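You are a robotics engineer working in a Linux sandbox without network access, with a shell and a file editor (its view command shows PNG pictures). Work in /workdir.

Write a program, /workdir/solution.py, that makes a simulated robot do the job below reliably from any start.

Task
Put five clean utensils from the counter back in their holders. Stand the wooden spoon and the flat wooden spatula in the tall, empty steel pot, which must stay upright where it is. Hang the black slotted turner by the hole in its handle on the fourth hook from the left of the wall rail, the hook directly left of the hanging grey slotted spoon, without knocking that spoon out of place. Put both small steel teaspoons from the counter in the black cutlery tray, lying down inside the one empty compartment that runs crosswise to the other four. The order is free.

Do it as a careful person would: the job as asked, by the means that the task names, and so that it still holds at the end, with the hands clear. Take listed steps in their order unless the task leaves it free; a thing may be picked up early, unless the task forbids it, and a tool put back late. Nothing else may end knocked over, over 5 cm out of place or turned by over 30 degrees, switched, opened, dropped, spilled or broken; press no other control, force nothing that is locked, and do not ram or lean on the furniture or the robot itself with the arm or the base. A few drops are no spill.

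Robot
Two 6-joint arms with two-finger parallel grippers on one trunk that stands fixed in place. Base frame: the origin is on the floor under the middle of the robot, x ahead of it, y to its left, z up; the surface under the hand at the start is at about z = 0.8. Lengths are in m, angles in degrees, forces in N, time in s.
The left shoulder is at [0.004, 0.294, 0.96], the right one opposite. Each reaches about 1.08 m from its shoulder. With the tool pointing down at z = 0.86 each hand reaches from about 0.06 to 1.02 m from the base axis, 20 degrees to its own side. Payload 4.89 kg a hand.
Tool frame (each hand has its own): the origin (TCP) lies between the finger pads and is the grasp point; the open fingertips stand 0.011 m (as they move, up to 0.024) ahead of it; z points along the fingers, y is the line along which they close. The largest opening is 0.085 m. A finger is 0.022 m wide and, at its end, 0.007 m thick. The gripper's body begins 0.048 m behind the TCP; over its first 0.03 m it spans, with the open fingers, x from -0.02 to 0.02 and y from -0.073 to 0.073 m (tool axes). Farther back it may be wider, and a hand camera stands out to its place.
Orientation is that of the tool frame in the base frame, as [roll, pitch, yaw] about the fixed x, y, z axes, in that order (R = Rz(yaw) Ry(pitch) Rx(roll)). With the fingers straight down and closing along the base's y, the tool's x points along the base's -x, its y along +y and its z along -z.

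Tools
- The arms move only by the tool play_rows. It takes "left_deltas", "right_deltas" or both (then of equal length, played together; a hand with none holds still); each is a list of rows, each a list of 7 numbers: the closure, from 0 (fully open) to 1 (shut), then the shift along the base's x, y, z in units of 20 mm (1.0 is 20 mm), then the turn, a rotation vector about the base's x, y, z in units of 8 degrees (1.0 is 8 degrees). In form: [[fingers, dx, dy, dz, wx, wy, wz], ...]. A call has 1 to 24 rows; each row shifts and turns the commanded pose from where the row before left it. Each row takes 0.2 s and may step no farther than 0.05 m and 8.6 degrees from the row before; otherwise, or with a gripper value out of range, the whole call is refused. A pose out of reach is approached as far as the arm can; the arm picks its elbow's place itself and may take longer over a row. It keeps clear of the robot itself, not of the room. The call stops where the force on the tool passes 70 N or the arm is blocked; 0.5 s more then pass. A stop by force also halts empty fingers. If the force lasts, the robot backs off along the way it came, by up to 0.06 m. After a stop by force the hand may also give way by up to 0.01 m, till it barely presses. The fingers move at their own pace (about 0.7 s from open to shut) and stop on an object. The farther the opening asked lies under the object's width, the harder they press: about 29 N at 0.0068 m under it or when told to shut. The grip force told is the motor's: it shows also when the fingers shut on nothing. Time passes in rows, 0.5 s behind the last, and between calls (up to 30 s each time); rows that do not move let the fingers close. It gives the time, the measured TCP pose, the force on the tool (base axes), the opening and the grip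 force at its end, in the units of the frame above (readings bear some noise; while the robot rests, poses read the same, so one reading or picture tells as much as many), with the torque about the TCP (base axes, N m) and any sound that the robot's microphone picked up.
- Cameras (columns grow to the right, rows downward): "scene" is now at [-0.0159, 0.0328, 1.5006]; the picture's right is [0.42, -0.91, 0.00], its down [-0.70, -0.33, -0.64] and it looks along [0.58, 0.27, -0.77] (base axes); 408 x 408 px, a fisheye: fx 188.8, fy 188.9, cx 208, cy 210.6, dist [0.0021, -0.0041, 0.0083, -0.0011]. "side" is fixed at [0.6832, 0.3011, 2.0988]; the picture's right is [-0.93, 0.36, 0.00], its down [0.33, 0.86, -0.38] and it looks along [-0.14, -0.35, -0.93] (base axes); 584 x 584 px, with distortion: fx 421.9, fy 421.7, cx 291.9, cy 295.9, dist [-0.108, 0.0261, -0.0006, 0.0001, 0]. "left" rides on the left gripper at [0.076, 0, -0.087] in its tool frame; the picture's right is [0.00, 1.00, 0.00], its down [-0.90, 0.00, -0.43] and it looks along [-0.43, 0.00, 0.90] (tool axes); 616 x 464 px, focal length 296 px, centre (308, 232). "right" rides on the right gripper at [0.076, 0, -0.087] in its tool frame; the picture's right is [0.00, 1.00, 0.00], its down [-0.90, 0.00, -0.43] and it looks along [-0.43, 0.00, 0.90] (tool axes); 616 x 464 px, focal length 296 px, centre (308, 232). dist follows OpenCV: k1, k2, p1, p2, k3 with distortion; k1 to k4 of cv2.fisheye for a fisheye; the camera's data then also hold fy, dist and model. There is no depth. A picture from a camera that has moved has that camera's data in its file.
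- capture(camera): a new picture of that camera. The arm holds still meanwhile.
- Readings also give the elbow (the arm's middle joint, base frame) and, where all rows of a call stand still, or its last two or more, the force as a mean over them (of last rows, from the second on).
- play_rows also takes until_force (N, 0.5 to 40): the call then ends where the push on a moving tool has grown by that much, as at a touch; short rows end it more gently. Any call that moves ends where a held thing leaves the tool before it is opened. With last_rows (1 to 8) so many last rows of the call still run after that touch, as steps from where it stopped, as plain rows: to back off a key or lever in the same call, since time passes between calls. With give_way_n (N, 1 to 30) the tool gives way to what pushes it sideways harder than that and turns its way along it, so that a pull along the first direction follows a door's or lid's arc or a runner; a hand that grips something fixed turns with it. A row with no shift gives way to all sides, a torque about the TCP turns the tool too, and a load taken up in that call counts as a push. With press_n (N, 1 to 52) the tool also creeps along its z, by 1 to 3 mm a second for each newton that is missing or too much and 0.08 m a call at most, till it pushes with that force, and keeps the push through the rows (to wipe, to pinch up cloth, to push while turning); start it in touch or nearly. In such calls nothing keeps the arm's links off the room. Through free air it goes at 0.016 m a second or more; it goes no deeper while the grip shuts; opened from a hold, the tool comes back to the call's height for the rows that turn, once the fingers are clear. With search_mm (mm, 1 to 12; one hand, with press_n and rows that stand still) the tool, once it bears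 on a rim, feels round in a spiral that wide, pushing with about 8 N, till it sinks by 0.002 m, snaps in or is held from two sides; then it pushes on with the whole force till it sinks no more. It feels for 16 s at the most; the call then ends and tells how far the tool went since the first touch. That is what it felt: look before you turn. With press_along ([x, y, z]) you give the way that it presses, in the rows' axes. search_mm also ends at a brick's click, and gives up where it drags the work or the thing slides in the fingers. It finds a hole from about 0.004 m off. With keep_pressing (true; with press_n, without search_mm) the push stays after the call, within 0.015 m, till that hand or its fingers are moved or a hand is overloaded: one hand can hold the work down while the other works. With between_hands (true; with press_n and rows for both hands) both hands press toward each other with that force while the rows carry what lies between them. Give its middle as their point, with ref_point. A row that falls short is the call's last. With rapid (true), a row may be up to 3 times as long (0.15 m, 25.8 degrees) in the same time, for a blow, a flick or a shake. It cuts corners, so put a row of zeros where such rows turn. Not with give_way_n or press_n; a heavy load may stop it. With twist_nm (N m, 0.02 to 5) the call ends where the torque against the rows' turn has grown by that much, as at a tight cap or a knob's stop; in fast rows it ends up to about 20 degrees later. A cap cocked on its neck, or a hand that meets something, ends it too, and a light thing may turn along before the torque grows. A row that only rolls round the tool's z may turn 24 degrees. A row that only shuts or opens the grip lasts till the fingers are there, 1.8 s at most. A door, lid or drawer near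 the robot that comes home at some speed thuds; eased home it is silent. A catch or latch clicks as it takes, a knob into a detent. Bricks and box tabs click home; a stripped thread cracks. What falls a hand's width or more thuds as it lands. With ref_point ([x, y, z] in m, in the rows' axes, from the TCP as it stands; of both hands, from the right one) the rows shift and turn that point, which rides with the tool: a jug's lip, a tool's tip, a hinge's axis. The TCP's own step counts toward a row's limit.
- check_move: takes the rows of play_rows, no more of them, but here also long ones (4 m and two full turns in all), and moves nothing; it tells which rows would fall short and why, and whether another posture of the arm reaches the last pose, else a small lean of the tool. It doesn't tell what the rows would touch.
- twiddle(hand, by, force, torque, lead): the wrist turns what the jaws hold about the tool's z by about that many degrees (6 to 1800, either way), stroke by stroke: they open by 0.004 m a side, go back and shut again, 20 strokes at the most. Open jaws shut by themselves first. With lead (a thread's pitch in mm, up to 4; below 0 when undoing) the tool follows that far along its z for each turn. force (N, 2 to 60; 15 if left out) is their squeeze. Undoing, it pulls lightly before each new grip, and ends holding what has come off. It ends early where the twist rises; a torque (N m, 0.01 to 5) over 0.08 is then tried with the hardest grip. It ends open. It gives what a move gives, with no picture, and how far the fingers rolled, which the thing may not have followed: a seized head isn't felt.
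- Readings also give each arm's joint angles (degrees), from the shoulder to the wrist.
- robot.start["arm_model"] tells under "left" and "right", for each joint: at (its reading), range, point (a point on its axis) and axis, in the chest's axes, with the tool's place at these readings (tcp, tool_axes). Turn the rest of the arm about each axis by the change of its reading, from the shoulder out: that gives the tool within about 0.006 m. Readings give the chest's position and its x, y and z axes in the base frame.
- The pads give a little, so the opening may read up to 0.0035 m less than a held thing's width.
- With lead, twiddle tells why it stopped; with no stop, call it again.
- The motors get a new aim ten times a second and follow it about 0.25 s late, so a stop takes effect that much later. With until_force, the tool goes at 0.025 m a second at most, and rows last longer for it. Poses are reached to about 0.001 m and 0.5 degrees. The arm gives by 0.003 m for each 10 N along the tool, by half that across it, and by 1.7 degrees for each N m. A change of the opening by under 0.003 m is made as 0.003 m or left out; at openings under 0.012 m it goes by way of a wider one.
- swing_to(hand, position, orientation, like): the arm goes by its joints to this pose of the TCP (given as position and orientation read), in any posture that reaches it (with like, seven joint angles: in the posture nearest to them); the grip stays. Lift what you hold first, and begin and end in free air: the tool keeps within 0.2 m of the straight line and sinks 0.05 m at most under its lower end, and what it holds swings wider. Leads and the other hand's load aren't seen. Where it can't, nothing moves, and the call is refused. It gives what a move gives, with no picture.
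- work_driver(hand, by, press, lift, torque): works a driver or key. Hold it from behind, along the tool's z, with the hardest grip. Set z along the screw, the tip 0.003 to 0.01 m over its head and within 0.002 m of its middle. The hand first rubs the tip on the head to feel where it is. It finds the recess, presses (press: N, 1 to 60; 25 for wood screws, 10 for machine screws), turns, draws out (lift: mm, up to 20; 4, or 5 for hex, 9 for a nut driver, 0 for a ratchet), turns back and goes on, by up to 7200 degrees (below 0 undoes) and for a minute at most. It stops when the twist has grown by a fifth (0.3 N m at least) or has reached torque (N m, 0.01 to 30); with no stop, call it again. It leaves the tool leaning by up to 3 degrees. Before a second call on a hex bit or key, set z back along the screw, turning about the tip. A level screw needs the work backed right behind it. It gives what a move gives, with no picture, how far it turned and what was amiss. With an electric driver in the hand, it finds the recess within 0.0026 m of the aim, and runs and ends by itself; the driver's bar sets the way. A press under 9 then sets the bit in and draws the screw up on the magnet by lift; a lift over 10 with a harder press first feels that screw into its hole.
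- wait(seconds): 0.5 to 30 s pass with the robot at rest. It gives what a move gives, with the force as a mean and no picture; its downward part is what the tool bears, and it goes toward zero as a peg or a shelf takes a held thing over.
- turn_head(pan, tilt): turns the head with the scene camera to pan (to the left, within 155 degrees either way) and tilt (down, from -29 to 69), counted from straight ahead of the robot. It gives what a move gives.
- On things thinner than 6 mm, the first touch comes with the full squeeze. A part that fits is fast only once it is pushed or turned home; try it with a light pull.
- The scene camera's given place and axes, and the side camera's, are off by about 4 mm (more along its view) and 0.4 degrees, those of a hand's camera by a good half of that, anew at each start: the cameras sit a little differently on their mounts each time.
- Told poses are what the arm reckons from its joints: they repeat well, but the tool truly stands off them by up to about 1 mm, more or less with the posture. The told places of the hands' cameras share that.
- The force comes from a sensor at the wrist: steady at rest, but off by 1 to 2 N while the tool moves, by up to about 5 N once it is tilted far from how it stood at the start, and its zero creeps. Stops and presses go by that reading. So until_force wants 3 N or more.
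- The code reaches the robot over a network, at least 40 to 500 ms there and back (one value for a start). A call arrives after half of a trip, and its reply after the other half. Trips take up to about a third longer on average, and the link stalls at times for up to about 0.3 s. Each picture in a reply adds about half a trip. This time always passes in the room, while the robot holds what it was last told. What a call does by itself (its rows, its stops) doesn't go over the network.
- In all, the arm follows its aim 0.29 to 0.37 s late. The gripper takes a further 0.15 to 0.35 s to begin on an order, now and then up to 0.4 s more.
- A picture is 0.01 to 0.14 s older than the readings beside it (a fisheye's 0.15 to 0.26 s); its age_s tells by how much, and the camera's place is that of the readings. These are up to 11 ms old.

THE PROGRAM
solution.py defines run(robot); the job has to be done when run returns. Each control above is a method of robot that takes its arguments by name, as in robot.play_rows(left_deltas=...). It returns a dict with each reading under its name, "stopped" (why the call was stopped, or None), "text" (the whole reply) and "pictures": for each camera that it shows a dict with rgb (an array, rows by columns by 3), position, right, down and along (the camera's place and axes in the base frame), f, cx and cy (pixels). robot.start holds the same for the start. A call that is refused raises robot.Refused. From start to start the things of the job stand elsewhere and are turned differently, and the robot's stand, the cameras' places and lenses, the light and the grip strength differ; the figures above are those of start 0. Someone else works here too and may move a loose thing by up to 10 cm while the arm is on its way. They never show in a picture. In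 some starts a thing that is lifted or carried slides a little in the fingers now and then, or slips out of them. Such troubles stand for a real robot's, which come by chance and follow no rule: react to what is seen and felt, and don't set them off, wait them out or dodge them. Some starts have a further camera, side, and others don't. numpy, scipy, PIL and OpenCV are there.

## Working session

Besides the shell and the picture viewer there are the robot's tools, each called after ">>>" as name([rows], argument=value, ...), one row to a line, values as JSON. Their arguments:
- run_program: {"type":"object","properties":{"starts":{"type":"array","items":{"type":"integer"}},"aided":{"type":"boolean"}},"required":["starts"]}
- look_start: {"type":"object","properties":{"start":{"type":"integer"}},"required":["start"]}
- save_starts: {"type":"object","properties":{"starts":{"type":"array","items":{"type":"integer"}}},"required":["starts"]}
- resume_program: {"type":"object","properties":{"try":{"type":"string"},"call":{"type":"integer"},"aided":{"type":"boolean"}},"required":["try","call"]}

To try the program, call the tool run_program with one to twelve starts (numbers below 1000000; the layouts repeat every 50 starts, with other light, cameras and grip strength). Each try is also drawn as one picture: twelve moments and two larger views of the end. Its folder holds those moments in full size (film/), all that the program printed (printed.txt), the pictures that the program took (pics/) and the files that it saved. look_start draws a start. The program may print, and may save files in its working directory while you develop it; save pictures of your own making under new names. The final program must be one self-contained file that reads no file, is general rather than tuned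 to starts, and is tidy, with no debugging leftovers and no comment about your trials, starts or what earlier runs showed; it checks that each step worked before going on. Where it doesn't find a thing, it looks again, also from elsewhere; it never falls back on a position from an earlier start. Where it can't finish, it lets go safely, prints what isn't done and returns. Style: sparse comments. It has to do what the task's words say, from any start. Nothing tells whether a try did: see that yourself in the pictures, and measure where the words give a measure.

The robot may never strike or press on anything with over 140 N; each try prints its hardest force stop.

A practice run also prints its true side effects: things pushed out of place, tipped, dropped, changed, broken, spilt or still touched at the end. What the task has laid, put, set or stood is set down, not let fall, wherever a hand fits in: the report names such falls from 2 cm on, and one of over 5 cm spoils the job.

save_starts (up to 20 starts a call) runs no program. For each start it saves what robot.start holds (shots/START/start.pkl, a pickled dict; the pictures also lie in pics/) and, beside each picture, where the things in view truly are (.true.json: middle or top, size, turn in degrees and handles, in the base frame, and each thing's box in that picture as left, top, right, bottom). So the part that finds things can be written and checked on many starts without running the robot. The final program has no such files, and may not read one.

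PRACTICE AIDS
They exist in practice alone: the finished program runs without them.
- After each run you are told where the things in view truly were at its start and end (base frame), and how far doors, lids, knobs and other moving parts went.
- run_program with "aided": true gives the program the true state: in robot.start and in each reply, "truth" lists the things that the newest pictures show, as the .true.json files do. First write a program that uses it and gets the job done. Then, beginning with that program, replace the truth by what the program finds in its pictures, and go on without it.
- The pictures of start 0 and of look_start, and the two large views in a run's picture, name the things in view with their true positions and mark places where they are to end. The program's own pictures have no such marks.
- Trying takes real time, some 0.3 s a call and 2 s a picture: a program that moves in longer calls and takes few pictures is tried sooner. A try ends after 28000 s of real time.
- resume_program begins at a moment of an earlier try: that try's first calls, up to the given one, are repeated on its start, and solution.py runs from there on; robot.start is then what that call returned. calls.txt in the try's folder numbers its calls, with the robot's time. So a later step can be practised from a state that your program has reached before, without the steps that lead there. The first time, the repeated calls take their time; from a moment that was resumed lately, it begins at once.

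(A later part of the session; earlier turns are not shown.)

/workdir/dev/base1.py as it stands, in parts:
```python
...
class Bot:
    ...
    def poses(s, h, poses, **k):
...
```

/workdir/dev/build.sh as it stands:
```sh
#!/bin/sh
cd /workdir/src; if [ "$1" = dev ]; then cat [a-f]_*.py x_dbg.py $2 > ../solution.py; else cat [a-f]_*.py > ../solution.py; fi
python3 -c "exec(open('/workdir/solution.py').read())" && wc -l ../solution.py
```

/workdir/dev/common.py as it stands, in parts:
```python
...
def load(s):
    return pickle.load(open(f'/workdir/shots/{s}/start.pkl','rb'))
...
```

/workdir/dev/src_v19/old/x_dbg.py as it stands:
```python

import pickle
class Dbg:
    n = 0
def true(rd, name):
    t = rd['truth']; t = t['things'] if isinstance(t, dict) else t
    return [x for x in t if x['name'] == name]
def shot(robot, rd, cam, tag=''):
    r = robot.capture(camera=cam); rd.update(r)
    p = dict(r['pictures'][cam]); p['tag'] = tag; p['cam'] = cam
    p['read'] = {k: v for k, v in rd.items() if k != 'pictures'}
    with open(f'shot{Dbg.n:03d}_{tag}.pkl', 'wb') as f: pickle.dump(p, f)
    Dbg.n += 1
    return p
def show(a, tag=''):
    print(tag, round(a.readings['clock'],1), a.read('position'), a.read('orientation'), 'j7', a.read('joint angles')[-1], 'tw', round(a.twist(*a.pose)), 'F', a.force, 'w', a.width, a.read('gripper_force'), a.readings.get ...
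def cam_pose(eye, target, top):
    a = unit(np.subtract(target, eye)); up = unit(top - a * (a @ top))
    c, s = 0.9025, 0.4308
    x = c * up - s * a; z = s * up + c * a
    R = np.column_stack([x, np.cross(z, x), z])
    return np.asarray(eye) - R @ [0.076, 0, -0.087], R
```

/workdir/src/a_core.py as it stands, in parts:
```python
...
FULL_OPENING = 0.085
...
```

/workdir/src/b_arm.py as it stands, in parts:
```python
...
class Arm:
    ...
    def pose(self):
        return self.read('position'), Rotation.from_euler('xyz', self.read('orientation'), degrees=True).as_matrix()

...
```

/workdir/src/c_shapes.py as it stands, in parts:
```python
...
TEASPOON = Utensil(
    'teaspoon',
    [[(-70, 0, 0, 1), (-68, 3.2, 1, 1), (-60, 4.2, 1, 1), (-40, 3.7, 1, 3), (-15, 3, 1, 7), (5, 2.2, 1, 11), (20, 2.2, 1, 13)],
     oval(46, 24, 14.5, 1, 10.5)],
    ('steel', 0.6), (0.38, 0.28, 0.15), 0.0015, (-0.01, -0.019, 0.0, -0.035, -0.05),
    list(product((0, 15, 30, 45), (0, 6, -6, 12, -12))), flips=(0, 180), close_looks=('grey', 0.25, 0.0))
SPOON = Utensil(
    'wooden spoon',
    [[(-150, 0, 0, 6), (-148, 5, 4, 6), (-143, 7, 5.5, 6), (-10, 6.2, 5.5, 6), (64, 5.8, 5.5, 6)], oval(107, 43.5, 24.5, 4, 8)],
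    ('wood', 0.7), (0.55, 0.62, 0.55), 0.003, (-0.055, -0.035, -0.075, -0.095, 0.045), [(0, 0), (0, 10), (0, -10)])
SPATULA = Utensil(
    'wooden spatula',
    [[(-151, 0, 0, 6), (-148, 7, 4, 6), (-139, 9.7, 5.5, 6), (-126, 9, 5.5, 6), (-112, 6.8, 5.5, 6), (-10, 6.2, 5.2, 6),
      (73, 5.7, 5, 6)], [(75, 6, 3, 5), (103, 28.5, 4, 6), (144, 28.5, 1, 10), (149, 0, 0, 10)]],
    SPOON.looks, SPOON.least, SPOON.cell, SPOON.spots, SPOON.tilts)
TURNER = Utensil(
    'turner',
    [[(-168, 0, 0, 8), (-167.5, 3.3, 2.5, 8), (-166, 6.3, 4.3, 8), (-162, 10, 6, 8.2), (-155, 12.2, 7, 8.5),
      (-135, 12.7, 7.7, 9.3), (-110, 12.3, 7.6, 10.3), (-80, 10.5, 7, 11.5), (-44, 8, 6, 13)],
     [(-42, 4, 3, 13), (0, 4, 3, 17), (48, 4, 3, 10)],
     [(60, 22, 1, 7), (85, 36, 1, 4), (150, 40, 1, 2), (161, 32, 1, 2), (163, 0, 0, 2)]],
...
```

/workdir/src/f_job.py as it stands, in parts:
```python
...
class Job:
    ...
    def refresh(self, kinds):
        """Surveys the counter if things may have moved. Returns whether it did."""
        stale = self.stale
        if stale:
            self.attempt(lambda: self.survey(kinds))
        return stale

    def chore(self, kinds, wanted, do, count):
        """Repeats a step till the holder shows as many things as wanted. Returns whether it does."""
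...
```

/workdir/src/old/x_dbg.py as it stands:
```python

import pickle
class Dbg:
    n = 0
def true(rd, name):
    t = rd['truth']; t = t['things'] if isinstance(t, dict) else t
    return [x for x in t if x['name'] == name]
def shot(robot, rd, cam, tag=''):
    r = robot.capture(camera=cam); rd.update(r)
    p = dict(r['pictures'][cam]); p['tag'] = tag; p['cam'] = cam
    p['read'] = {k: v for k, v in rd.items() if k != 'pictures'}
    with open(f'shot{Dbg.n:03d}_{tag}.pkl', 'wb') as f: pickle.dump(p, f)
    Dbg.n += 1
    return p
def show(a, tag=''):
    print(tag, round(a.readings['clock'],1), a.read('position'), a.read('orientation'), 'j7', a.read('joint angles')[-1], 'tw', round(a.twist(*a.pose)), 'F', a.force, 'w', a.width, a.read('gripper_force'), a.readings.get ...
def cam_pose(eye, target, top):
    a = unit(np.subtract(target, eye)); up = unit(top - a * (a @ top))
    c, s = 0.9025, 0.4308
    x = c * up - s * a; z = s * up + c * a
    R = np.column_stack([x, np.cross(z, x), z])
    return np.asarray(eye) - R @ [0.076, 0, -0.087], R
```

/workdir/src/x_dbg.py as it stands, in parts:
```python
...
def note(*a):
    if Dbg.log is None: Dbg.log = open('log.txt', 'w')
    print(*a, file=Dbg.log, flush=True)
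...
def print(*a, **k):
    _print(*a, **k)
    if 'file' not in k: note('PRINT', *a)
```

```bash
cd /workdir; for f in $(grep -l "slipped" runs/0{1[4-9],2[2-4]}_*/printed.txt); do d=$(dirname $f); awk -v d=$(basename $d) '/grip<take/{t=$1} /^[0-9]/{last=$0} /PRINT.*slipped/{split(last,a," "); gsub(/ +/," ",last); print d, $4,$5, a[1]-t, substr(last,1,70)}' $d/log.txt; done | sort -k2,3 | cut -c1-130
```

```text
017_start10 teaspoon slipped 6 240 l move<lay [0.5041 0.0009 0.9605] err [15.8 92.1 -0.1] F [-0.5 0.2
018_start18 teaspoon slipped 1 222 r move<take [ 0.5987 -0.2296 0.911 ] err [ -0.8 0.1 -49. ] F [-0.3
018_start9 teaspoon slipped 2 213 l move<take [0.6159 0.1077 0.9104] err [ -0.3 -0.1 -49.6] F [-0.2 
019_start22 teaspoon slipped 2 176 r move<take [ 0.6582 -0.1437 0.9601] err [-0.4 -0.4 0.1] F [ 0.1 0
019_start27 teaspoon slipped 8 336 r move<lay [ 0.5587 -0.0921 0.9602] err [79.2 -0.4 0.3] F [ 0.8 -0
022_start13 teaspoon slipped 6 189 l move<lay [ 0.5624 -0.0646 0.9588] err [153.2 75.5 -0.4] F [ 0.1 
022_start31 teaspoon slipped 12 194 l feel<lay [ 0.4137 -0.0909 0.8619] err [ 0.5 -0.2 37.2] F [-0.3 0
023_start32 teaspoon slipped 8 302 l move<lay [ 0.3631 -0.0415 0.9588] err [ 0.2 0.5 -0.1] F [0. 0.3 
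023_start36 teaspoon slipped 3 459 l move<take [0.6806 0.1326 0.9599] err [ 0.2 -0.1 1. ] F [-0.1 0.1
023_start36 teaspoon slipped 4 362 l move<take [0.6705 0.1259 0.9315] err [ -0.2 0.2 -27.4] F [-0.4 -
023_start36 teaspoon slipped 9 181 r move<lay [ 0.3617 -0.0911 0.9588] err [-0.8 0.2 0.1] F [ 0.7 -0.
023_start37 teaspoon slipped 13 292 r move<lay [ 0.3634 -0.0906 0.8936] err [ 0.4 0.1 -0.1] F [ 0.8 -0
023_start37 teaspoon slipped 4 186 r move<take [ 0.6106 -0.2285 0.9384] err [ 0.4 -0.6 -20.5] F [ 0.3
024_start100 teaspoon slipped 12 182 r move<lay [ 0.3709 -0.0914 0.8932] err [ 0. 0. -0.5] F [-0.6 0.1 
024_start102 teaspoon slipped 14 189 r move<lay [ 0.3622 -0.0916 0.8931] err [-0. -0.3 -0.6] F [ 0.1 -0
024_start104 teaspoon slipped 3 163 r move<take [ 0.6179 -0.1693 0.9089] err [ 0. 0.1 -50. ] F [-0.7 0
024_start107 teaspoon slipped 16 176 r feel<lay [ 0.3618 -0.0415 0.8457] err [ 0.2 -0.3 21. ] F [-0.5 0
014_start6 turner slipped 2 100 r move<take [ 0.5873 -0.0106 0.9435] err [ -0.1 0.1 -16.5] F [-0.8
019_start27 turner slipped 1 99 r move<take [ 0.6041 -0.0101 0.9056] err [ -0.3 0.2 -54.4] F [ 1.1 
018_start13 wooden spatula 2 436 l move<take [0.292 0.126 0.9102] err [ 0. 0. -49.8] F [ 0. 0. -0.8
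018_start21 wooden spatula 2 310 l move<take [0.2242 0.0663 0.9384] err [ -0.5 0.6 -21.6] F [ 0.3 -
018_start9 wooden spatula 1 438 l move<take [0.2879 0.1759 0.9045] err [ 0. 0. -55.5] F [ 0.1 -0.4
024_start100 wooden spatula 3 340 l move<take [0.2404 0.1757 0.9585] err [-0.7 0.5 -0. ] F [-0.3 -0.
014_start3 wooden spoon 2 317 r move<take [0.3718 0.1894 0.9598] err [-0.3 -0.1 -0.2] F [ 0.6 0.
014_start6 wooden spoon 1 884 r move<take [0.3196 0.1727 0.8928] err [ -0.1 -0.2 -67.2] F [-0.3 
017_start10 wooden spoon 2 448 l move<take [0.3703 0.1735 0.9605] err [0.1 0.1 0.5] F [-0.5 0.4 -
017_start12 wooden spoon 2 375 l move<take [0.3688 0.2246 0.955 ] err [-0.7 0.2 -5. ] F [-0.1 -0.
018_start9 wooden spoon 2 614 l move<take [0.3676 0.1748 0.933 ] err [ 0. -0.2 -27. ] F [-0.1 0.
023_start36 wooden spoon 4 681 l move<take [0.3184 0.1762 0.9429] err [ -0.5 0.2 -15.6] F [-0.6 0
024_start100 wooden spoon 3 606 l move<take [0.3237 0.2203 0.9207] err [ -0.3 0.1 -37.8] F [ 0. -1
024_start100 wooden spoon 4 508 l move<take [0.3218 0.1749 0.9585] err [-0.5 0.1 -0. ] F [-0.5 -0.
```

```bash
cd /workdir; for d in runs/02[2-4]_*; do echo $(basename $d) $(grep "sight " $d/log.txt | grep -v hole | sed 's/ *sight True//; s/  */ /g' | tr '\n' '|') T $(grep "sight " $d/log.txt | grep hole | head -1 | sed 's/ *sight True//; s/hole.*//') W $(grep -E "move<lay|feel<lay" $d/log.txt | sed -E 's/.* w ([0-9.]+) .*/\1/' | awk '{printf "%d ", $1*10000}'); done | cut -c1-210
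```

```text
022_start13 [ 0. 0. -0.3] 0.4| [-0. -0. 0.2] -0.0| T [-2. 0. 3.9] 2.1 W 140 72 72 72 72 148 72 72 72 72 148
022_start22 [ 0. 0. -1.6] 1.9| [ 0. -0. -0.5] 4.2| T [ 0.5 0. -0.4] 2.4 W 69 69 69 69 148 69 69 69 69 148
022_start27 [ 0. 0. -1.5] -0.7| [ 0. -0. -0.3] -0.1| T [-2.2 -0. -1. ] 1.3 W 68 68 68 68 148 65 65 65 65 148
022_start29 [ 0. -0. -0.5] 0.1| [-0. 0. 0.4] 0.2| T [-1.1 -0. -2.4] 0.3 W 72 72 72 72 147 72 72 72 72 147
022_start31 [-0. -0. 1.3] 0.1| [-0. -0. 2.7] 0.9| T [-1.9 -0. -3.6] -0.2 W 70 70 140 62 62 62 62 140
022_start38 [0. 0. 1.3] 0.5| [-0. 0. 1.1] 0.5| T [-1.8 0. -3.7] 0.0 W 73 73 73 73 160 67 67 67 67 148
023_start32 [-0. -0. -1.6] 0.1| [-0. -0. -0.2] 0.5| T [-1.3 0. -1.5] -0.3 W 140 72 72 72 72 148
023_start33 [-0. 0. 0.2] 0.3| [ 0. -0. 0.3] 0.5| T [-2.5 0. -2.6] 0.0 W 71 71 71 71 148 71 71 71 71 148
023_start34 [-0. 0. -0.7] -0.5| [ 0. -0. -1.1] -0.7| T [-0.1 0. -0.5] 0.3 W 72 72 72 72 148 72 72 72 72 148
023_start35 [ 0. 0. -1.7] -0.8| [-0. 0. -0.7] -0.0| T [-3.1 0. -1.3] -0.4 W 72 72 72 72 148 72 72 72 72 148
023_start36 [0. 0. 0.] -0.0| [0. 0. 1.5] 0.4| T [-3.4 -0. -3.1] -0.0 W 139 65 65 31 31 109
023_start37 [0. 0. 0.6] -0.1| [0. 0. 1.5] 0.1| T [-2.2 -0. -2.8] 0.0 W 72 140 72 72 72 72 148
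023_start39 [ 0. -0. -2.3] 0.0| [ 0. -0. -1.7] -0.5| T [-2.4 0. -1.9] 0.3 W 73 73 73 73 158 73 73 73 73 158
023_start88 [-0. -0. -0.4] -0.3| [-0. 0. 0.3] 0.2| T [-2.6 0. -2.1] -0.0 W 72 72 72 72 148 81 81 81 81 168
024_start100 [-0. 0. -0.9] 0.1| [-0. 0. 0.8] 0.4| T [ 0.6 -0. -1.1] 3.7 W 76 139 63 63 59 59 139
024_start101 [-0. 0. -1.6] 0.1| [-0. -0. -1.1] -0.5| T [-4.6 -0. -1.5] -0.4 W 71 71 71 71 150 71 71 71 71 150
024_start102 [0. 0. 1.3] 0.0| [-0. -0. 1.6] 0.6| T [-1.6 -0. -2.3] -0.6 W 73 140 77 77 77 77 161
024_start103 [ 0. -0. -1.3] -0.3| [-0. -0. 0.4] 0.8| T [-3.6 -0. -1.5] -0.2 W 72 72 72 72 149 72 72 72 72 149
024_start104 [-0. 0. -0.6] 0.5| [-0. 0. 0.3] 0.1| T [ 0. -0. -1.2] 1.7 W 73 73 73 73 160 73 73 73 73 160
024_start105 [-0. -0. -0.4] -0.4| [-0. 0. 0.6] 0.5| T [-2.1 -0. -2.6] -0.4 W 70 70 70 70 147 70 70 70 70 147
024_start106 [ 0. -0. 1.1] 0.2| [ 0. -0. 1.6] -0.2| T [-2.4 -0. -1.1] -0.3 W 73 73 73 73 160 73 73 73 73 160
024_start107 [ 0. -0. -0.7] 1.0| [-0. 0. -0.7] 0.0| T [-2.4 0. -1.7] -0.7 W 71 71 140 28 28 28 28 108
024_start108 [-0. 0. -0.5] -0.2| [-0. -0. 0.7] 0.3| T [ 1.9 -0. -0.9] 3.8 W 77 77 77 77 160 77 77 77 77 160
024_start111 [ 0. 0. -1.3] -0.3| [-0. -0. -0.4] 0.2| T [-4.6 -0. -2.1] -0.2 W 32 32 32 32 108 69 69 64 64 140
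```

```bash
cd /workdir; cp -r src dev/src_v24; cat > src/x_two.py <<'E'

TEASPOON.spots = (0.004, -0.004, -0.012, -0.02, -0.035, -0.05)
def run(robot):
    job = Job(robot)
    chores = [('the turner on its hook', [TURNER, TEASPOON, SPATULA, SPOON], 1, job.hang, job.count_hung),
              ('both teaspoons in the tray', [TEASPOON, SPATULA, SPOON], 2, job.lay, job.count_laid)]
    for name, *chore in chores:
        print(f'{"Done" if job.chore(*chore) else "Not done"}: {name}')
E
dev/build.sh dev x_two.py
```

```text
1119 ../solution.py
```

>>> run_program(starts=[31,37,100,102,107], aided=true)

```text
start 31: the program ran to its end; ended at 528 s after 203 calls; force stops 0; side effects: none; picture: runs/025_start31/film.png
truly, at the start (base frame, m): wooden spoon middle [0.37, 0.12, 0.808], turned -90.0 degrees; oil pot top [0.649, 0.189, 0.804], turned 23.0 degrees; wooden spatula middle [0.287, 0.143, 0.806], turned -84.0 degrees; turner middle [0.59, -0.01, 0.81], turned 180.0 degrees; fourth utensil rail hook top [0.937, -0.057, 1.405], turned -90.0 degrees; teaspoon middle [0.55, 0.08, 0.807], turned 180.0 degrees; cutlery tray top [0.44, -0.092, 0.804], turned 0.0 degrees; teaspoon middle [0.628, -0.218, 0.807], turned 80.0 degrees; slotted spoon middle [0.938, -0.15, 1.247], turned 173.0 degrees
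truly, at the end (base frame, m): wooden spoon middle [0.37, 0.12, 0.808], turned -90.0 degrees; oil pot top [0.649, 0.189, 0.804], turned 23.0 degrees; wooden spatula middle [0.287, 0.143, 0.806], turned -84.0 degrees; turner middle [0.934, -0.057, 1.246], turned -6.0 degrees; fourth utensil rail hook top [0.937, -0.057, 1.405], turned -90.0 degrees; teaspoon middle [0.478, -0.093, 0.811], turned -167.0 degrees; cutlery tray top [0.44, -0.092, 0.804], turned 0.0 degrees; teaspoon middle [0.405, -0.091, 0.811], turned -174.0 degrees; slotted spoon middle [0.938, -0.15, 1.247], turned 173.0 degrees; spoon middle [0.462, -0.233, 0.813], turned 84.0 degrees; cutlery tray middle [0.44, -0.23, 0.825], turned 0.0 degrees; soup spoon middle [0.529, -0.233, 0.813], turned 84.0 degrees; fork middle [0.419, -0.263, 0.815], turned 89.0 degrees; fork middle [0.393, -0.263, 0.815], turned 91.0 degrees; fork middle [0.352, -0.263, 0.815], turned 90.0 degrees; fork middle [0.338, -0.264, 0.817], turned 90.0 degrees
truly, parts that move: right burner knob turns from 0 (shut) to 170 (open) degrees: -0 at the start, -0 to -0 on the way, -0 at the end; middle burner knob turns from 0 (shut) to 170 (open) degrees: -0 at the start, -0 to -0 on the way, -0 at the end; kitchen scale tare button slides from 0 (shut) to 2 (open) mm: -0 at the start, -0 to -0 on the way, -0 at the end; socket switch turns from -7 (shut) to 7 (open) degrees: -7 at the start, -7 to -7 on the way, -7 at the end; top right unit drawer slides from 0 (shut) to 595 (open) mm: 0 at the start, 0 to 0 on the way, 0 at the end
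Setback: the turner slipped out
Done: the turner on its hook
Setback: the teaspoon slipped out
Setback: the teaspoon slipped out
Done: both teaspoons in the tray

start 37: the program ran to its end; ended at 644 s after 255 calls; force stops 0; side effects: none; picture: runs/025_start37/film.png
truly, at the start (base frame, m): wooden spoon middle [0.32, 0.12, 0.808], turned -90.0 degrees; oil pot top [0.557, 0.24, 0.804], turned 85.0 degrees; wooden spatula middle [0.24, 0.12, 0.806], turned -90.0 degrees; turner middle [0.54, -0.01, 0.81], turned 180.0 degrees; fourth utensil rail hook top [0.887, -0.057, 1.405], turned -90.0 degrees; teaspoon middle [0.488, 0.091, 0.807], turned 8.0 degrees; cutlery tray top [0.39, -0.092, 0.804], turned 0.0 degrees; teaspoon middle [0.611, -0.219, 0.807], turned 79.0 degrees; slotted spoon middle [0.888, -0.15, 1.247], turned 173.0 degrees
truly, at the end (base frame, m): wooden spoon middle [0.32, 0.12, 0.808], turned -90.0 degrees; oil pot top [0.557, 0.24, 0.804], turned 85.0 degrees; wooden spatula middle [0.24, 0.12, 0.806], turned -90.0 degrees; turner middle [0.889, -0.057, 1.246], turned 3.0 degrees; fourth utensil rail hook top [0.887, -0.057, 1.405], turned -90.0 degrees; teaspoon middle [0.353, -0.091, 0.811], turned -172.0 degrees; cutlery tray top [0.39, -0.092, 0.804], turned 0.0 degrees; teaspoon middle [0.436, -0.092, 0.811], turned -171.0 degrees; slotted spoon middle [0.888, -0.15, 1.247], turned 173.0 degrees; spoon middle [0.412, -0.233, 0.813], turned 84.0 degrees; cutlery tray middle [0.39, -0.23, 0.825], turned 0.0 degrees; soup spoon middle [0.479, -0.233, 0.813], turned 84.0 degrees; fork middle [0.369, -0.263, 0.815], turned 89.0 degrees; fork middle [0.343, -0.263, 0.815], turned 91.0 degrees; fork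 middle [0.302, -0.263, 0.815], turned 90.0 degrees; fork middle [0.288, -0.264, 0.817], turned 90.0 degrees
truly, parts that move: right burner knob turns from 0 (shut) to 170 (open) degrees: -0 at the start, -0 to -0 on the way, -0 at the end; middle burner knob turns from 0 (shut) to 170 (open) degrees: -0 at the start, -0 to -0 on the way, -0 at the end; socket switch turns from -7 (shut) to 7 (open) degrees: -7 at the start, -7 to -7 on the way, -7 at the end; second socket switch turns from -7 (shut) to 7 (open) degrees: 7 at the start, 7 to 7 on the way, 7 at the end; kitchen scale tare button slides from 0 (shut) to 2 (open) mm: -0 at the start, -0 to -0 on the way, -0 at the end; top right unit drawer slides from 0 (shut) to 595 (open) mm: 0 at the start, 0 to 0 on the way, 0 at the end; second right unit drawer slides from 0 (shut) to 595 (open) mm: 0 at the start, 0 to 0 on the way, 0 at the end
Done: the turner on its hook
Setback: the teaspoon slipped out
Setback: the teaspoon slipped out
Setback: the teaspoon slipped out
Done: both teaspoons in the tray

start 100: the program ran to its end; ended at 536 s after 230 calls; force stops 0; side effects: none; picture: runs/025_start100/film.png
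truly, at the start (base frame, m): wooden spoon middle [0.32, 0.12, 0.808], turned -90.0 degrees; oil pot top [0.511, 0.197, 0.804], turned -5.0 degrees; wooden spatula middle [0.24, 0.12, 0.806], turned -90.0 degrees; turner middle [0.54, -0.01, 0.81], turned -180.0 degrees; fourth utensil rail hook top [0.887, -0.057, 1.405], turned -90.0 degrees; teaspoon middle [0.663, 0.157, 0.807], turned 89.0 degrees; cutlery tray top [0.39, -0.092, 0.804], turned 0.0 degrees; teaspoon middle [0.584, -0.215, 0.807], turned -100.0 degrees; slotted spoon middle [0.888, -0.15, 1.247], turned 173.0 degrees
truly, at the end (base frame, m): wooden spoon middle [0.32, 0.12, 0.808], turned -90.0 degrees; oil pot top [0.511, 0.197, 0.804], turned -5.0 degrees; wooden spatula middle [0.24, 0.12, 0.806], turned -90.0 degrees; turner middle [0.889, -0.057, 1.246], turned -16.0 degrees; fourth utensil rail hook top [0.887, -0.057, 1.405], turned -90.0 degrees; teaspoon middle [0.353, -0.092, 0.811], turned -176.0 degrees; cutlery tray top [0.39, -0.092, 0.804], turned 0.0 degrees; teaspoon middle [0.438, -0.092, 0.809], turned -171.0 degrees; slotted spoon middle [0.888, -0.15, 1.247], turned 173.0 degrees; spoon middle [0.412, -0.233, 0.813], turned 84.0 degrees; cutlery tray middle [0.39, -0.23, 0.825], turned 0.0 degrees; soup spoon middle [0.479, -0.233, 0.813], turned 84.0 degrees; fork middle [0.369, -0.263, 0.815], turned 89.0 degrees; fork middle [0.343, -0.263, 0.815], turned 91.0 degrees; fork middle [0.302, -0.263, 0.815], turned 90.0 degrees; fork middle [0.288, -0.264, 0.817], turned 90.0 degrees
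truly, parts that move: right burner knob turns from 0 (shut) to 170 (open) degrees: -0 at the start, -0 to -0 on the way, -0 at the end; middle burner knob turns from 0 (shut) to 170 (open) degrees: -0 at the start, -0 to -0 on the way, -0 at the end; socket switch turns from -7 (shut) to 7 (open) degrees: -7 at the start, -7 to -7 on the way, -7 at the end; second socket switch turns from -7 (shut) to 7 (open) degrees: 7 at the start, 7 to 7 on the way, 7 at the end; kitchen scale tare button slides from 0 (shut) to 2 (open) mm: -0 at the start, -0 to -0 on the way, -0 at the end; top right unit drawer slides from 0 (shut) to 595 (open) mm: 0 at the start, 0 to 0 on the way, 0 at the end
Done: the turner on its hook
Setback: the teaspoon is not where it was
Setback: the teaspoon slipped out
Setback: the teaspoon slipped out
Done: both teaspoons in the tray

start 102: the program ran to its end; ended at 352 s after 157 calls; force stops 0; side effects: none; picture: runs/025_start102/film.png
truly, at the start (base frame, m): wooden spoon middle [0.32, 0.12, 0.808], turned -90.0 degrees; oil pot top [0.554, 0.218, 0.804], turned 5.0 degrees; wooden spatula middle [0.235, 0.168, 0.806], turned 84.0 degrees; turner middle [0.54, -0.01, 0.81], turned 180.0 degrees; fourth utensil rail hook top [0.887, -0.057, 1.405], turned -90.0 degrees; teaspoon middle [0.566, 0.096, 0.807], turned 170.0 degrees; cutlery tray top [0.39, -0.092, 0.804], turned 0.0 degrees; teaspoon middle [0.598, -0.154, 0.807], turned 93.0 degrees; slotted spoon middle [0.888, -0.15, 1.247], turned 173.0 degrees
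truly, at the end (base frame, m): wooden spoon middle [0.32, 0.12, 0.808], turned -90.0 degrees; oil pot top [0.554, 0.218, 0.804], turned 5.0 degrees; wooden spatula middle [0.235, 0.168, 0.806], turned 84.0 degrees; turner middle [0.889, -0.057, 1.246], turned 12.0 degrees; fourth utensil rail hook top [0.887, -0.057, 1.405], turned -90.0 degrees; teaspoon middle [0.43, -0.095, 0.811], turned -171.0 degrees; cutlery tray top [0.39, -0.092, 0.804], turned 0.0 degrees; teaspoon middle [0.353, -0.092, 0.811], turned -173.0 degrees; slotted spoon middle [0.888, -0.15, 1.247], turned 173.0 degrees; spoon middle [0.412, -0.233, 0.813], turned 84.0 degrees; cutlery tray middle [0.39, -0.23, 0.825], turned 0.0 degrees; soup spoon middle [0.479, -0.233, 0.813], turned 84.0 degrees; fork middle [0.369, -0.263, 0.815], turned 89.0 degrees; fork middle [0.343, -0.263, 0.815], turned 91.0 degrees; fork middle [0.302, -0.263, 0.815], turned 90.0 degrees; fork middle [0.288, -0.264, 0.817], turned 90.0 degrees
truly, parts that move: right burner knob turns from 0 (shut) to 170 (open) degrees: -0 at the start, -0 to -0 on the way, -0 at the end; middle burner knob turns from 0 (shut) to 170 (open) degrees: -0 at the start, -0 to -0 on the way, -0 at the end; socket switch turns from -7 (shut) to 7 (open) degrees: -7 at the start, -7 to -7 on the way, -7 at the end; kitchen scale tare button slides from 0 (shut) to 2 (open) mm: -0 at the start, -0 to -0 on the way, -0 at the end; second socket switch turns from -7 (shut) to 7 (open) degrees: 7 at the start, 7 to 7 on the way, 7 at the end; top right unit drawer slides from 0 (shut) to 595 (open) mm: 0 at the start, 0 to 0 on the way, 0 at the end
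Done: the turner on its hook
Setback: the grip failed at the teaspoon
Done: both teaspoons in the tray

start 107: the program ran to its end; ended at 258 s after 126 calls; force stops 0; side effects: none; picture: runs/025_start107/film.png
truly, at the start (base frame, m): wooden spoon middle [0.32, 0.17, 0.808], turned -90.0 degrees; oil pot top [0.497, 0.317, 0.804], turned 12.0 degrees; wooden spatula middle [0.24, 0.17, 0.806], turned -90.0 degrees; turner middle [0.54, 0.04, 0.81], turned 180.0 degrees; fourth utensil rail hook top [0.887, -0.007, 1.405], turned -90.0 degrees; teaspoon middle [0.653, 0.208, 0.807], turned -102.0 degrees; cutlery tray top [0.39, -0.042, 0.804], turned 0.0 degrees; teaspoon middle [0.59, -0.117, 0.807], turned 78.0 degrees; slotted spoon middle [0.888, -0.1, 1.247], turned 173.0 degrees
truly, at the end (base frame, m): wooden spoon middle [0.32, 0.17, 0.808], turned -90.0 degrees; oil pot top [0.497, 0.317, 0.804], turned 12.0 degrees; wooden spatula middle [0.24, 0.17, 0.806], turned -90.0 degrees; turner middle [0.889, -0.007, 1.246], turned -3.0 degrees; fourth utensil rail hook top [0.887, -0.007, 1.405], turned -90.0 degrees; teaspoon middle [0.432, -0.041, 0.811], turned 180.0 degrees; cutlery tray top [0.39, -0.042, 0.804], turned 0.0 degrees; teaspoon middle [0.35, -0.031, 0.811], turned -165.0 degrees; slotted spoon middle [0.888, -0.1, 1.247], turned 173.0 degrees; spoon middle [0.412, -0.183, 0.813], turned 84.0 degrees; cutlery tray middle [0.39, -0.18, 0.825], turned 0.0 degrees; soup spoon middle [0.479, -0.183, 0.813], turned 84.0 degrees; fork middle [0.369, -0.213, 0.815], turned 89.0 degrees; fork middle [0.343, -0.213, 0.815], turned 91.0 degrees; fork middle [0.302, -0.213, 0.815], turned 90.0 degrees; fork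 middle [0.288, -0.214, 0.817], turned 90.0 degrees
truly, parts that move: right burner knob turns from 0 (shut) to 170 (open) degrees: -0 at the start, -0 to -0 on the way, -0 at the end; middle burner knob turns from 0 (shut) to 170 (open) degrees: -0 at the start, -0 to -0 on the way, -0 at the end; kitchen scale tare button slides from 0 (shut) to 2 (open) mm: -0 at the start, -0 to -0 on the way, -0 at the end; second socket switch turns from -7 (shut) to 7 (open) degrees: 7 at the start, 7 to 7 on the way, 7 at the end; socket switch turns from -7 (shut) to 7 (open) degrees: -7 at the start, -7 to -7 on the way, -7 at the end; top right unit drawer slides from 0 (shut) to 595 (open) mm: 0 at the start, 0 to 0 on the way, 0 at the end
Done: the turner on its hook
Done: both teaspoons in the tray
```

```bash
cd /workdir; for f in $(grep -l "slipped" runs/025_*/printed.txt); do d=$(dirname $f); awk -v d=$(basename $d) '/grip<take/{t=$1} /^[0-9]/{last=$0} /PRINT.*slipped/{split(last,a," "); gsub(/ +/," ",last); print d, $4,$5, a[1]-t, substr(last,1,70)}' $d/log.txt; done | cut -c1-130;  for d in runs/025_*; do echo $(basename $d) $(grep -E "grip<take|move<take|move<lay|feel<lay" $d/log.txt | sed -E 's/.* w ([0-9.]+) .*/\1/' | awk '$1<0.012{printf "%d ", $1*10000} $1>0.012{printf ". "}'); done; python3 - <<'E'
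import pickle,glob,numpy as np
from scipy.spatial.transform import Rotation as Ro
for f in sorted(glob.glob('/workdir/runs/025_*/shot*_lay.pkl')):
    p=pickle.load(open(f,'rb')); s=p['cam']; r=p['read']; P=np.array(r[s+'_position'])
    t=[t for t in p['truth'] if t['name']=='teaspoon' and t['centre'][2]>0.87]
    print(f[14:], r[s+'_gripper_width'], [(np.round((np.array(x['centre'])-P)*1000,1).tolist(),x['yaw'],x['tilt']) for x in t])
E
```

```text
025_start100 teaspoon slipped 3 248 r move<take [ 0.6375 -0.2819 0.9587] err [-0.6 0.3 -0.2] F [ 0. -0
025_start100 teaspoon slipped 4 348 l move<take [0.6597 0.1328 0.9579] err [-0.5 0.2 -4.6] F [ 0.1 -0.
025_start31 turner slipped 27 125 r feel<thread [ 0.8179 -0.054 1.3257] err [-0.6 -0.3 -0.1] F [-1.4
025_start31 teaspoon slipped 4 228 l move<take [0.5464 0.0808 0.9583] err [ 0.1 0.2 -0.6] F [-0.2 0.5
025_start31 teaspoon slipped 8 399 l move<lay [0.5928 0.0348 0.9606] err [101.1 124.3 -0.1] F [-0.4 1
025_start37 teaspoon slipped 3 184 r move<take [ 0.6124 -0.2137 0.9583] err [-0.3 -0.1 -0.6] F [ 0.4 
025_start37 teaspoon slipped 4 278 r move<take [ 0.6036 -0.2677 0.9595] err [-0.4 0.1 0.6] F [ 0.4 -0
025_start37 teaspoon slipped 13 393 l move<lay [ 0.3734 -0.0937 0.9584] err [25.7 -1.3 -0.8] F [1.2 0.
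025_start100 . . . . 89 89 . . . . . . . 63 . . . . . 76 . . . . . 76 76 76 76 76 76 . . . . . 59 59 56 56 56 56 .
025_start102 . . . . 88 88 . . . . 63 63 59 59 59 59 . . . . . 0 . . . . . 59 59 59 59 59 59 .
025_start107 . . . . 88 88 . . . . 60 60 60 60 60 60 . . . . . 64 60 60 60 32 32 108
025_start31 . . . . 90 90 . . . . 62 . . . . . 62 62 62 62 59 59 . . . . . 62 62 . . . . . 62 62 62 62 62 62 .
025_start37 . . . . 88 88 . . . . 60 . . . . . 64 . . . . . 64 64 . . . . . 76 76 76 76 76 76 . . . . . 60 60 60 60 60 60 .
025_start100/shot062_lay.pkl 0.0076 [([-18.5, -0.9, -17.3], -176.0, 9)]
025_start100/shot066_lay.pkl 0.0056 [([12.7, 1.2, -16.3], -175.0, 172)]
025_start102/shot029_lay.pkl 0.0059 [([5.3, 0.3, -18.8], -175.0, 4)]
025_start102/shot042_lay.pkl 0.0059 [([5.3, 0.8, -17.8], -176.0, 3)]
025_start107/shot029_lay.pkl 0.006 [([4.5, 0.0, -18.0], -176.0, 1)]
025_start107/shot033_lay.pkl 0.006 [([3.3, 0.8, -19.7], -178.0, 20)]
025_start31/shot040_lay.pkl 0.0062 [([5.9, 0.1, -19.1], -175.0, 2)]
025_start31/shot055_lay.pkl 0.0062 [([2.6, 0.4, -17.9], -174.0, 3)]
025_start37/shot061_lay.pkl 0.0076 [([-18.4, -2.0, -16.2], -174.0, 7)]
025_start37/shot073_lay.pkl 0.006 [([6.2, 0.6, -18.2], -176.0, 2)]
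```

```bash
cd /workdir; grep -B22 -A16 "turner slipped" runs/025_start31/log.txt | grep -vE "^shot|score sight" | cut -c1-200; grep -E "^raised|count_hung" runs/025_start31/log.txt | cut -c1-200 | head
```

```text
113 r feel<poise [ 0.7858 -0.0825  1.4115] err [-0.4 -0.3 -0.3] F [-1.3 -0.4  0.4] w 0.009 j7 3.1  
   sight True [ 0.5 -0.  -0.5] 0.2 hole [ 0.9192 -0.054   1.4277]
114 r feel<thread [ 0.7889 -0.0818  1.3995] err [-0.1  0.3 -0.5] F [-0.8 -0.6  0.3] w 0.009 j7 3.2  
   sight True [-0.6  0.   0.6] 0.5 hole [ 0.9228 -0.0535  1.4158]
116 r feel<thread [ 0.7919 -0.0822  1.3823] err [ 0.2 -0.5 -0.6] F [-0.8  0.   0.4] w 0.009 j7 3.0  
   sight True [ 2.6  0.  -2. ] 1.1 hole [ 0.9218 -0.0546  1.4097]
118 r feel<thread [ 0.7964 -0.0756  1.3695] err [-0.4 -0.3  0.5] F [-1.1  0.1  0.8] w 0.009 j7 5.0  
   sight True [ 0.4  0.  -0.6] -0.3 hole [ 0.9239 -0.0541  1.4094]
121 r feel<thread [ 0.8069 -0.0602  1.3428] err [ 0.  -0.2 -0.4] F [-1.7 -0.2  0.7] w 0.009 j7 9.0  
   sight True [ 0.2  0.  -0.5] -0.4 hole [ 0.926  -0.0541  1.4067]
125 r grip<play [ 0.8179 -0.054   1.3257] err [ 0.   0.  -0.2] F [-1.4 -0.3  1.6] w 0.014 j7 8.8  
125 r feel<thread [ 0.8179 -0.054   1.3257] err [-0.6 -0.3 -0.1] F [-1.4 -0.3  1.6] w 0.014 j7 8.8  
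PRINT Setback: the turner slipped out
128 r move<park [ 0.7251 -0.0544  1.362 ] err [ 0.4 -0.5 -0. ] F [-2.  -0.1  0.9] w 0.014 j7 10.3  
132 r move<park [ 0.3795 -0.5802  1.1399] err [-0.5 -0.2 -0.1] F [ 0.1 -0.2 -0.1] w 0.085 j7 -48.6  
137 l move<park [0.3791 0.5801 1.1395] err [-0.9  0.1 -0.5] F [-0.6  0.5 -0.1] w 0.085 j7 -48.8  
140 l move<survey [0.3141 0.2258 1.1396] err [-1.3  0.1 -0.4] F [-0.2  1.  -0.1] w 0.085 j7 12.5  
142 l move<survey [0.4655 0.3257 1.1397] err [ 0.1 -0.  -0.3] F [-0.4  0.5 -0.2] w 0.085 j7 -5.8  
145 l move<survey [0.5851 0.1649 1.1397] err [-0.3 -0.8 -0.3] F [-0.2  0.5 -0.2] w 0.085 j7 12.5  
149 l move<park [0.379  0.5798 1.1402] err [-1.  -0.2  0.2] F [ 0.2 -0.1 -0.3] w 0.085 j7 -48.8  
152 r move<survey [ 0.3144 -0.1743  1.1402] err [-1.  -0.   0.2] F [ 0.5 -0.5  0.6] w 0.085 j7 21.8  
155 r move<survey [ 0.5651 -0.1946  1.1402] err [-0.3 -0.3  0.2] F [0. 0. 1.] w 0.085 j7 10.0  
157 r move<survey [0.4448 0.0161 1.14  ] err [-0.6  0.4  0. ] F [0.5 0.  0.1] w 0.085 j7 35.2  
raised [ 0.8346 -0.054   1.2812] 41.8 0.06@(0.885,-0.146,0.815,122,1) 0.04@(0.715,-0.156,0.823,-86,1) 0.02@(0.858,0.074,0.847,14,13) 0.02@(0.786,0.058,0.840,-24,4) 0.01@(0.757,-0.092,0.798,46,1)
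196 r move<count_hung [ 0.5985 -0.056   1.36  ] err [-1.5 -0.9  0. ] F [-2.7 -0.1  1.9] w 0.085 j7 6.8  
shot 26 count_hung right
   score count_hung<attempt 0.92 [ 0.9413 -0.0544  1.4046 -0.4413  0.    ]
raised [0.5502 0.0809 0.9338] 19.5 0.27@(0.599,0.084,0.799,178,1) 0.10@(0.639,0.082,0.793,-3,19) 0.08@(0.507,0.086,0.799,-2,-2) 0.05@(0.594,0.162,0.903,133,-13) 0.03@(0.641,0.126,0.897,-29,20)
raised [0.5984 0.0326 0.9315] 16.5 0.67@(0.609,0.027,0.799,-145,0) 0.26@(0.643,0.061,0.801,52,-0) 0.18@(0.681,0.077,0.795,34,6) 0.06@(0.645,0.128,0.899,-14,24) 0.04@(0.607,0.147,0.902,142,-8)
```

```bash
cd /workdir; cat > src/x_slip.py <<'E'

# deliberate drops: (utensil name, caller, n-th play with that load, share of the poses played first)
PLANS = [[('turner', 2, 0.35), ('wooden spatula', 2, 0.6), ('wooden spoon', 3, 0.1)],
         [('turner', 2, 0.7), ('wooden spatula', 3, 0.1), ('wooden spoon', 2, 0.75)],
         [('turner', 3, 0.1), ('wooden spatula', 2, 0.85), ('wooden spoon', 2, 0.45)]]
class S: todo = None; n = 0; load = None
_play3 = Arm.play
def _play4(self, poses, **o):
    if self.load and S.todo:
        if self.load is not S.load: S.load, S.n = self.load, 0
        S.n += 1
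        hit = [d for d in S.todo if d[0] == self.load.utensil.name and d[1] == S.n]
        if hit:
            S.todo.remove(hit[0]); k = max(int(len(poses) * hit[0][2]), 1)
            _play3(self, poses[:k], **o); note('PRINT DROP', hit[0], self.pose[0])
            self.closure = 1 - (self.width + 0.006) / FULL_OPENING; _play3(self, [self.aim] * 2)
            self.closure = 1; return _play3(self, [self.aim] * 3)
    return _play3(self, poses, **o)
Arm.play = _play4
def run(robot):
    job = Job(robot)
    job.refresh([TURNER, TEASPOON, SPATULA, SPOON])
    S.todo = list(PLANS[int(round((job.hook[1] + 0.107) / 0.05))])
    chores = [('the turner on its hook', [TURNER, TEASPOON, SPATULA, SPOON], 1, job.hang, job.count_hung),
              ('the wooden spoon and spatula in the pot', [SPATULA, SPOON], 2, job.stand, job.count_stood)]
    for name, *chore in chores:
        print(f'{"Done" if job.chore(*chore) else "Not done"}: {name}')
E
dev/build.sh dev x_slip.py
```

```text
1138 ../solution.py
```

>>> run_program(starts=[33,39,101], aided=true)

```text
start 33: the program ran to its end; ended at 587 s after 227 calls; force stops 0; side effects: none; picture: runs/026_start33/film.png
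truly, at the start (base frame, m): wooden spoon middle [0.32, 0.07, 0.808], turned -90.0 degrees; oil pot top [0.589, 0.162, 0.804], turned 73.0 degrees; wooden spatula middle [0.24, 0.07, 0.806], turned -90.0 degrees; turner middle [0.54, -0.06, 0.81], turned 180.0 degrees; fourth utensil rail hook top [0.887, -0.107, 1.405], turned -90.0 degrees; teaspoon middle [0.445, 0.204, 0.807], turned 96.0 degrees; cutlery tray top [0.39, -0.142, 0.804], turned 0.0 degrees; teaspoon middle [0.58, -0.251, 0.807], turned 95.0 degrees; slotted spoon middle [0.888, -0.2, 1.247], turned 173.0 degrees
truly, at the end (base frame, m): wooden spoon middle [0.636, 0.189, 0.921], turned -167.0 degrees; oil pot top [0.587, 0.163, 0.804], turned 72.0 degrees; wooden spatula middle [0.634, 0.147, 0.914], turned 161.0 degrees; turner middle [0.89, -0.107, 1.246], turned 3.0 degrees; fourth utensil rail hook top [0.887, -0.107, 1.405], turned -90.0 degrees; teaspoon middle [0.445, 0.204, 0.807], turned 96.0 degrees; cutlery tray top [0.39, -0.142, 0.804], turned 0.0 degrees; teaspoon middle [0.58, -0.251, 0.807], turned 95.0 degrees; slotted spoon middle [0.888, -0.2, 1.247], turned 173.0 degrees; steel pot for used oil middle [0.587, 0.163, 0.858], turned 72.0 degrees; sponge middle [0.488, -0.495, 0.816]; marinated drumstick middle [0.77, 0.134, 0.826], turned -89.0 degrees; marinade bowl middle [0.815, 0.135, 0.832], turned -90.0 degrees; marinated drumstick middle [0.813, 0.134, 0.824], turned 92.0 degrees; spoon middle [0.435, -0.343, 0.813], turned -96.0 degrees; marinated drumstick middle [0.868, 0.134, 0.824], turned -87.0 degrees
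truly, parts that move: right burner knob turns from 0 (shut) to 170 (open) degrees: -0 at the start, -0 to -0 on the way, -0 at the end; middle burner knob turns from 0 (shut) to 170 (open) degrees: -0 at the start, -0 to -0 on the way, -0 at the end; second socket switch turns from -7 (shut) to 7 (open) degrees: 7 at the start, 7 to 7 on the way, 7 at the end; socket switch turns from -7 (shut) to 7 (open) degrees: -7 at the start, -7 to -7 on the way, -7 at the end; top right unit drawer slides from 0 (shut) to 595 (open) mm: 0 at the start, 0 to 0 on the way, 0 at the end; kitchen scale tare button slides from 0 (shut) to 2 (open) mm: -0 at the start, -0 to -0 on the way, -0 at the end
Setback: the turner slipped out
Done: the turner on its hook
Setback: the wooden spatula slipped out
Setback: the wooden spoon slipped out
Done: the wooden spoon and spatula in the pot

start 39: the program ran to its end; ended at 866 s after 337 calls; force stops 0; side effects: egg broken; egg was pushed out of place; spatula was dropped, not set down; picture: runs/026_start39/film.png
truly, at the start (base frame, m): wooden spoon middle [0.32, 0.12, 0.808], turned -90.0 degrees; oil pot top [0.566, 0.24, 0.804], turned 115.0 degrees; wooden spatula middle [0.24, 0.12, 0.806], turned -90.0 degrees; turner middle [0.54, -0.01, 0.81], turned 180.0 degrees; fourth utensil rail hook top [0.887, -0.057, 1.405], turned -90.0 degrees; teaspoon middle [0.533, 0.077, 0.807], turned -11.0 degrees; cutlery tray top [0.39, -0.092, 0.804], turned 0.0 degrees; teaspoon middle [0.62, -0.251, 0.807], turned -62.0 degrees; slotted spoon middle [0.888, -0.15, 1.247], turned 173.0 degrees
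truly, at the end (base frame, m): wooden spoon middle [0.607, 0.231, 0.932], turned 169.0 degrees; oil pot top [0.566, 0.241, 0.804], turned 115.0 degrees; wooden spatula middle [0.613, 0.226, 0.914], turned 167.0 degrees; turner middle [0.888, -0.057, 1.246], turned 0.0 degrees; fourth utensil rail hook top [0.887, -0.057, 1.405], turned -90.0 degrees; teaspoon middle [0.533, 0.077, 0.807], turned -10.0 degrees; cutlery tray top [0.39, -0.092, 0.804], turned 0.0 degrees; teaspoon middle [0.62, -0.251, 0.807], turned -62.0 degrees; slotted spoon middle [0.888, -0.15, 1.247], turned 173.0 degrees; steel pot for used oil middle [0.566, 0.241, 0.858], turned 115.0 degrees; sponge middle [0.488, -0.445, 0.816]; marinated drumstick middle [0.77, 0.184, 0.826], turned -89.0 degrees; marinade bowl middle [0.815, 0.185, 0.832], turned -90.0 degrees; marinated drumstick middle [0.813, 0.184, 0.824], turned 92.0 degrees; pan support middle [0.632, 0.511, 0.912], turned -94.0 degrees; marinated drumstick middle [0.868, 0.184, 0.824], turned -87.0 degrees
truly, parts that move: right burner knob turns from 0 (shut) to 170 (open) degrees: -0 at the start, -0 to -0 on the way, -0 at the end; middle burner knob turns from 0 (shut) to 170 (open) degrees: -0 at the start, -0 to -0 on the way, -0 at the end; socket switch turns from -7 (shut) to 7 (open) degrees: -7 at the start, -7 to -7 on the way, -7 at the end; second socket switch turns from -7 (shut) to 7 (open) degrees: 7 at the start, 7 to 7 on the way, 7 at the end; kitchen scale tare button slides from 0 (shut) to 2 (open) mm: -0 at the start, -0 to -0 on the way, -0 at the end; top right unit drawer slides from 0 (shut) to 595 (open) mm: 0 at the start, 0 to 0 on the way, 0 at the end
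Setback: the grip failed at the turner
Setback: the turner slipped out
Done: the turner on its hook
Setback: the wooden spatula slipped out
Setback: the wooden spatula is not where it was
Setback: the wooden spoon slipped out
Done: the wooden spoon and spatula in the pot

start 101: the program ran to its end; ended at 706 s after 299 calls; force stops 0; side effects: egg broken; spatula was dropped, not set down; picture: runs/026_start101/film.png
truly, at the start (base frame, m): wooden spoon middle [0.387, 0.269, 0.808], turned -89.0 degrees; oil pot top [0.524, 0.265, 0.804], turned -40.0 degrees; wooden spatula middle [0.29, 0.17, 0.806], turned -90.0 degrees; turner middle [0.59, 0.04, 0.81], turned 180.0 degrees; fourth utensil rail hook top [0.937, -0.007, 1.405], turned -90.0 degrees; teaspoon middle [0.55, 0.13, 0.807], turned 180.0 degrees; cutlery tray top [0.44, -0.042, 0.804], turned 0.0 degrees; teaspoon middle [0.63, -0.211, 0.807], turned -95.0 degrees; slotted spoon middle [0.938, -0.1, 1.247], turned 173.0 degrees
truly, at the end (base frame, m): wooden spoon middle [0.56, 0.269, 0.933], turned -171.0 degrees; oil pot top [0.521, 0.266, 0.804], turned -40.0 degrees; wooden spatula middle [0.569, 0.254, 0.914], turned 170.0 degrees; turner middle [0.94, -0.007, 1.246], turned -10.0 degrees; fourth utensil rail hook top [0.937, -0.007, 1.405], turned -90.0 degrees; teaspoon middle [0.554, 0.131, 0.807], turned -158.0 degrees; cutlery tray top [0.44, -0.042, 0.804], turned 0.0 degrees; teaspoon middle [0.63, -0.211, 0.807], turned -95.0 degrees; slotted spoon middle [0.938, -0.1, 1.247], turned 173.0 degrees; steel pot for used oil middle [0.521, 0.266, 0.858], turned -40.0 degrees; marinated drumstick middle [0.82, 0.234, 0.826], turned -89.0 degrees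; sponge middle [0.538, -0.395, 0.816]; pan support middle [0.682, 0.561, 0.912], turned -94.0 degrees; marinade bowl middle [0.865, 0.235, 0.832], turned -90.0 degrees; marinated drumstick middle [0.863, 0.234, 0.824], turned 92.0 degrees
truly, parts that move: right burner knob turns from 0 (shut) to 170 (open) degrees: -0 at the start, -0 to -0 on the way, -0 at the end; middle burner knob turns from 0 (shut) to 170 (open) degrees: -0 at the start, -0 to -0 on the way, -0 at the end; kitchen scale tare button slides from 0 (shut) to 2 (open) mm: -0 at the start, -0 to -0 on the way, -0 at the end; socket switch turns from -7 (shut) to 7 (open) degrees: -7 at the start, -7 to -7 on the way, -7 at the end; top right unit drawer slides from 0 (shut) to 595 (open) mm: 0 at the start, 0 to 0 on the way, 0 at the end; second socket switch turns from -7 (shut) to 7 (open) degrees: 7 at the start, 7 to 7 on the way, 7 at the end
Setback: the turner slipped out
Done: the turner on its hook
Setback: the wooden spatula slipped out
Setback: the wooden spoon slipped out
Done: the wooden spoon and spatula in the pot
```

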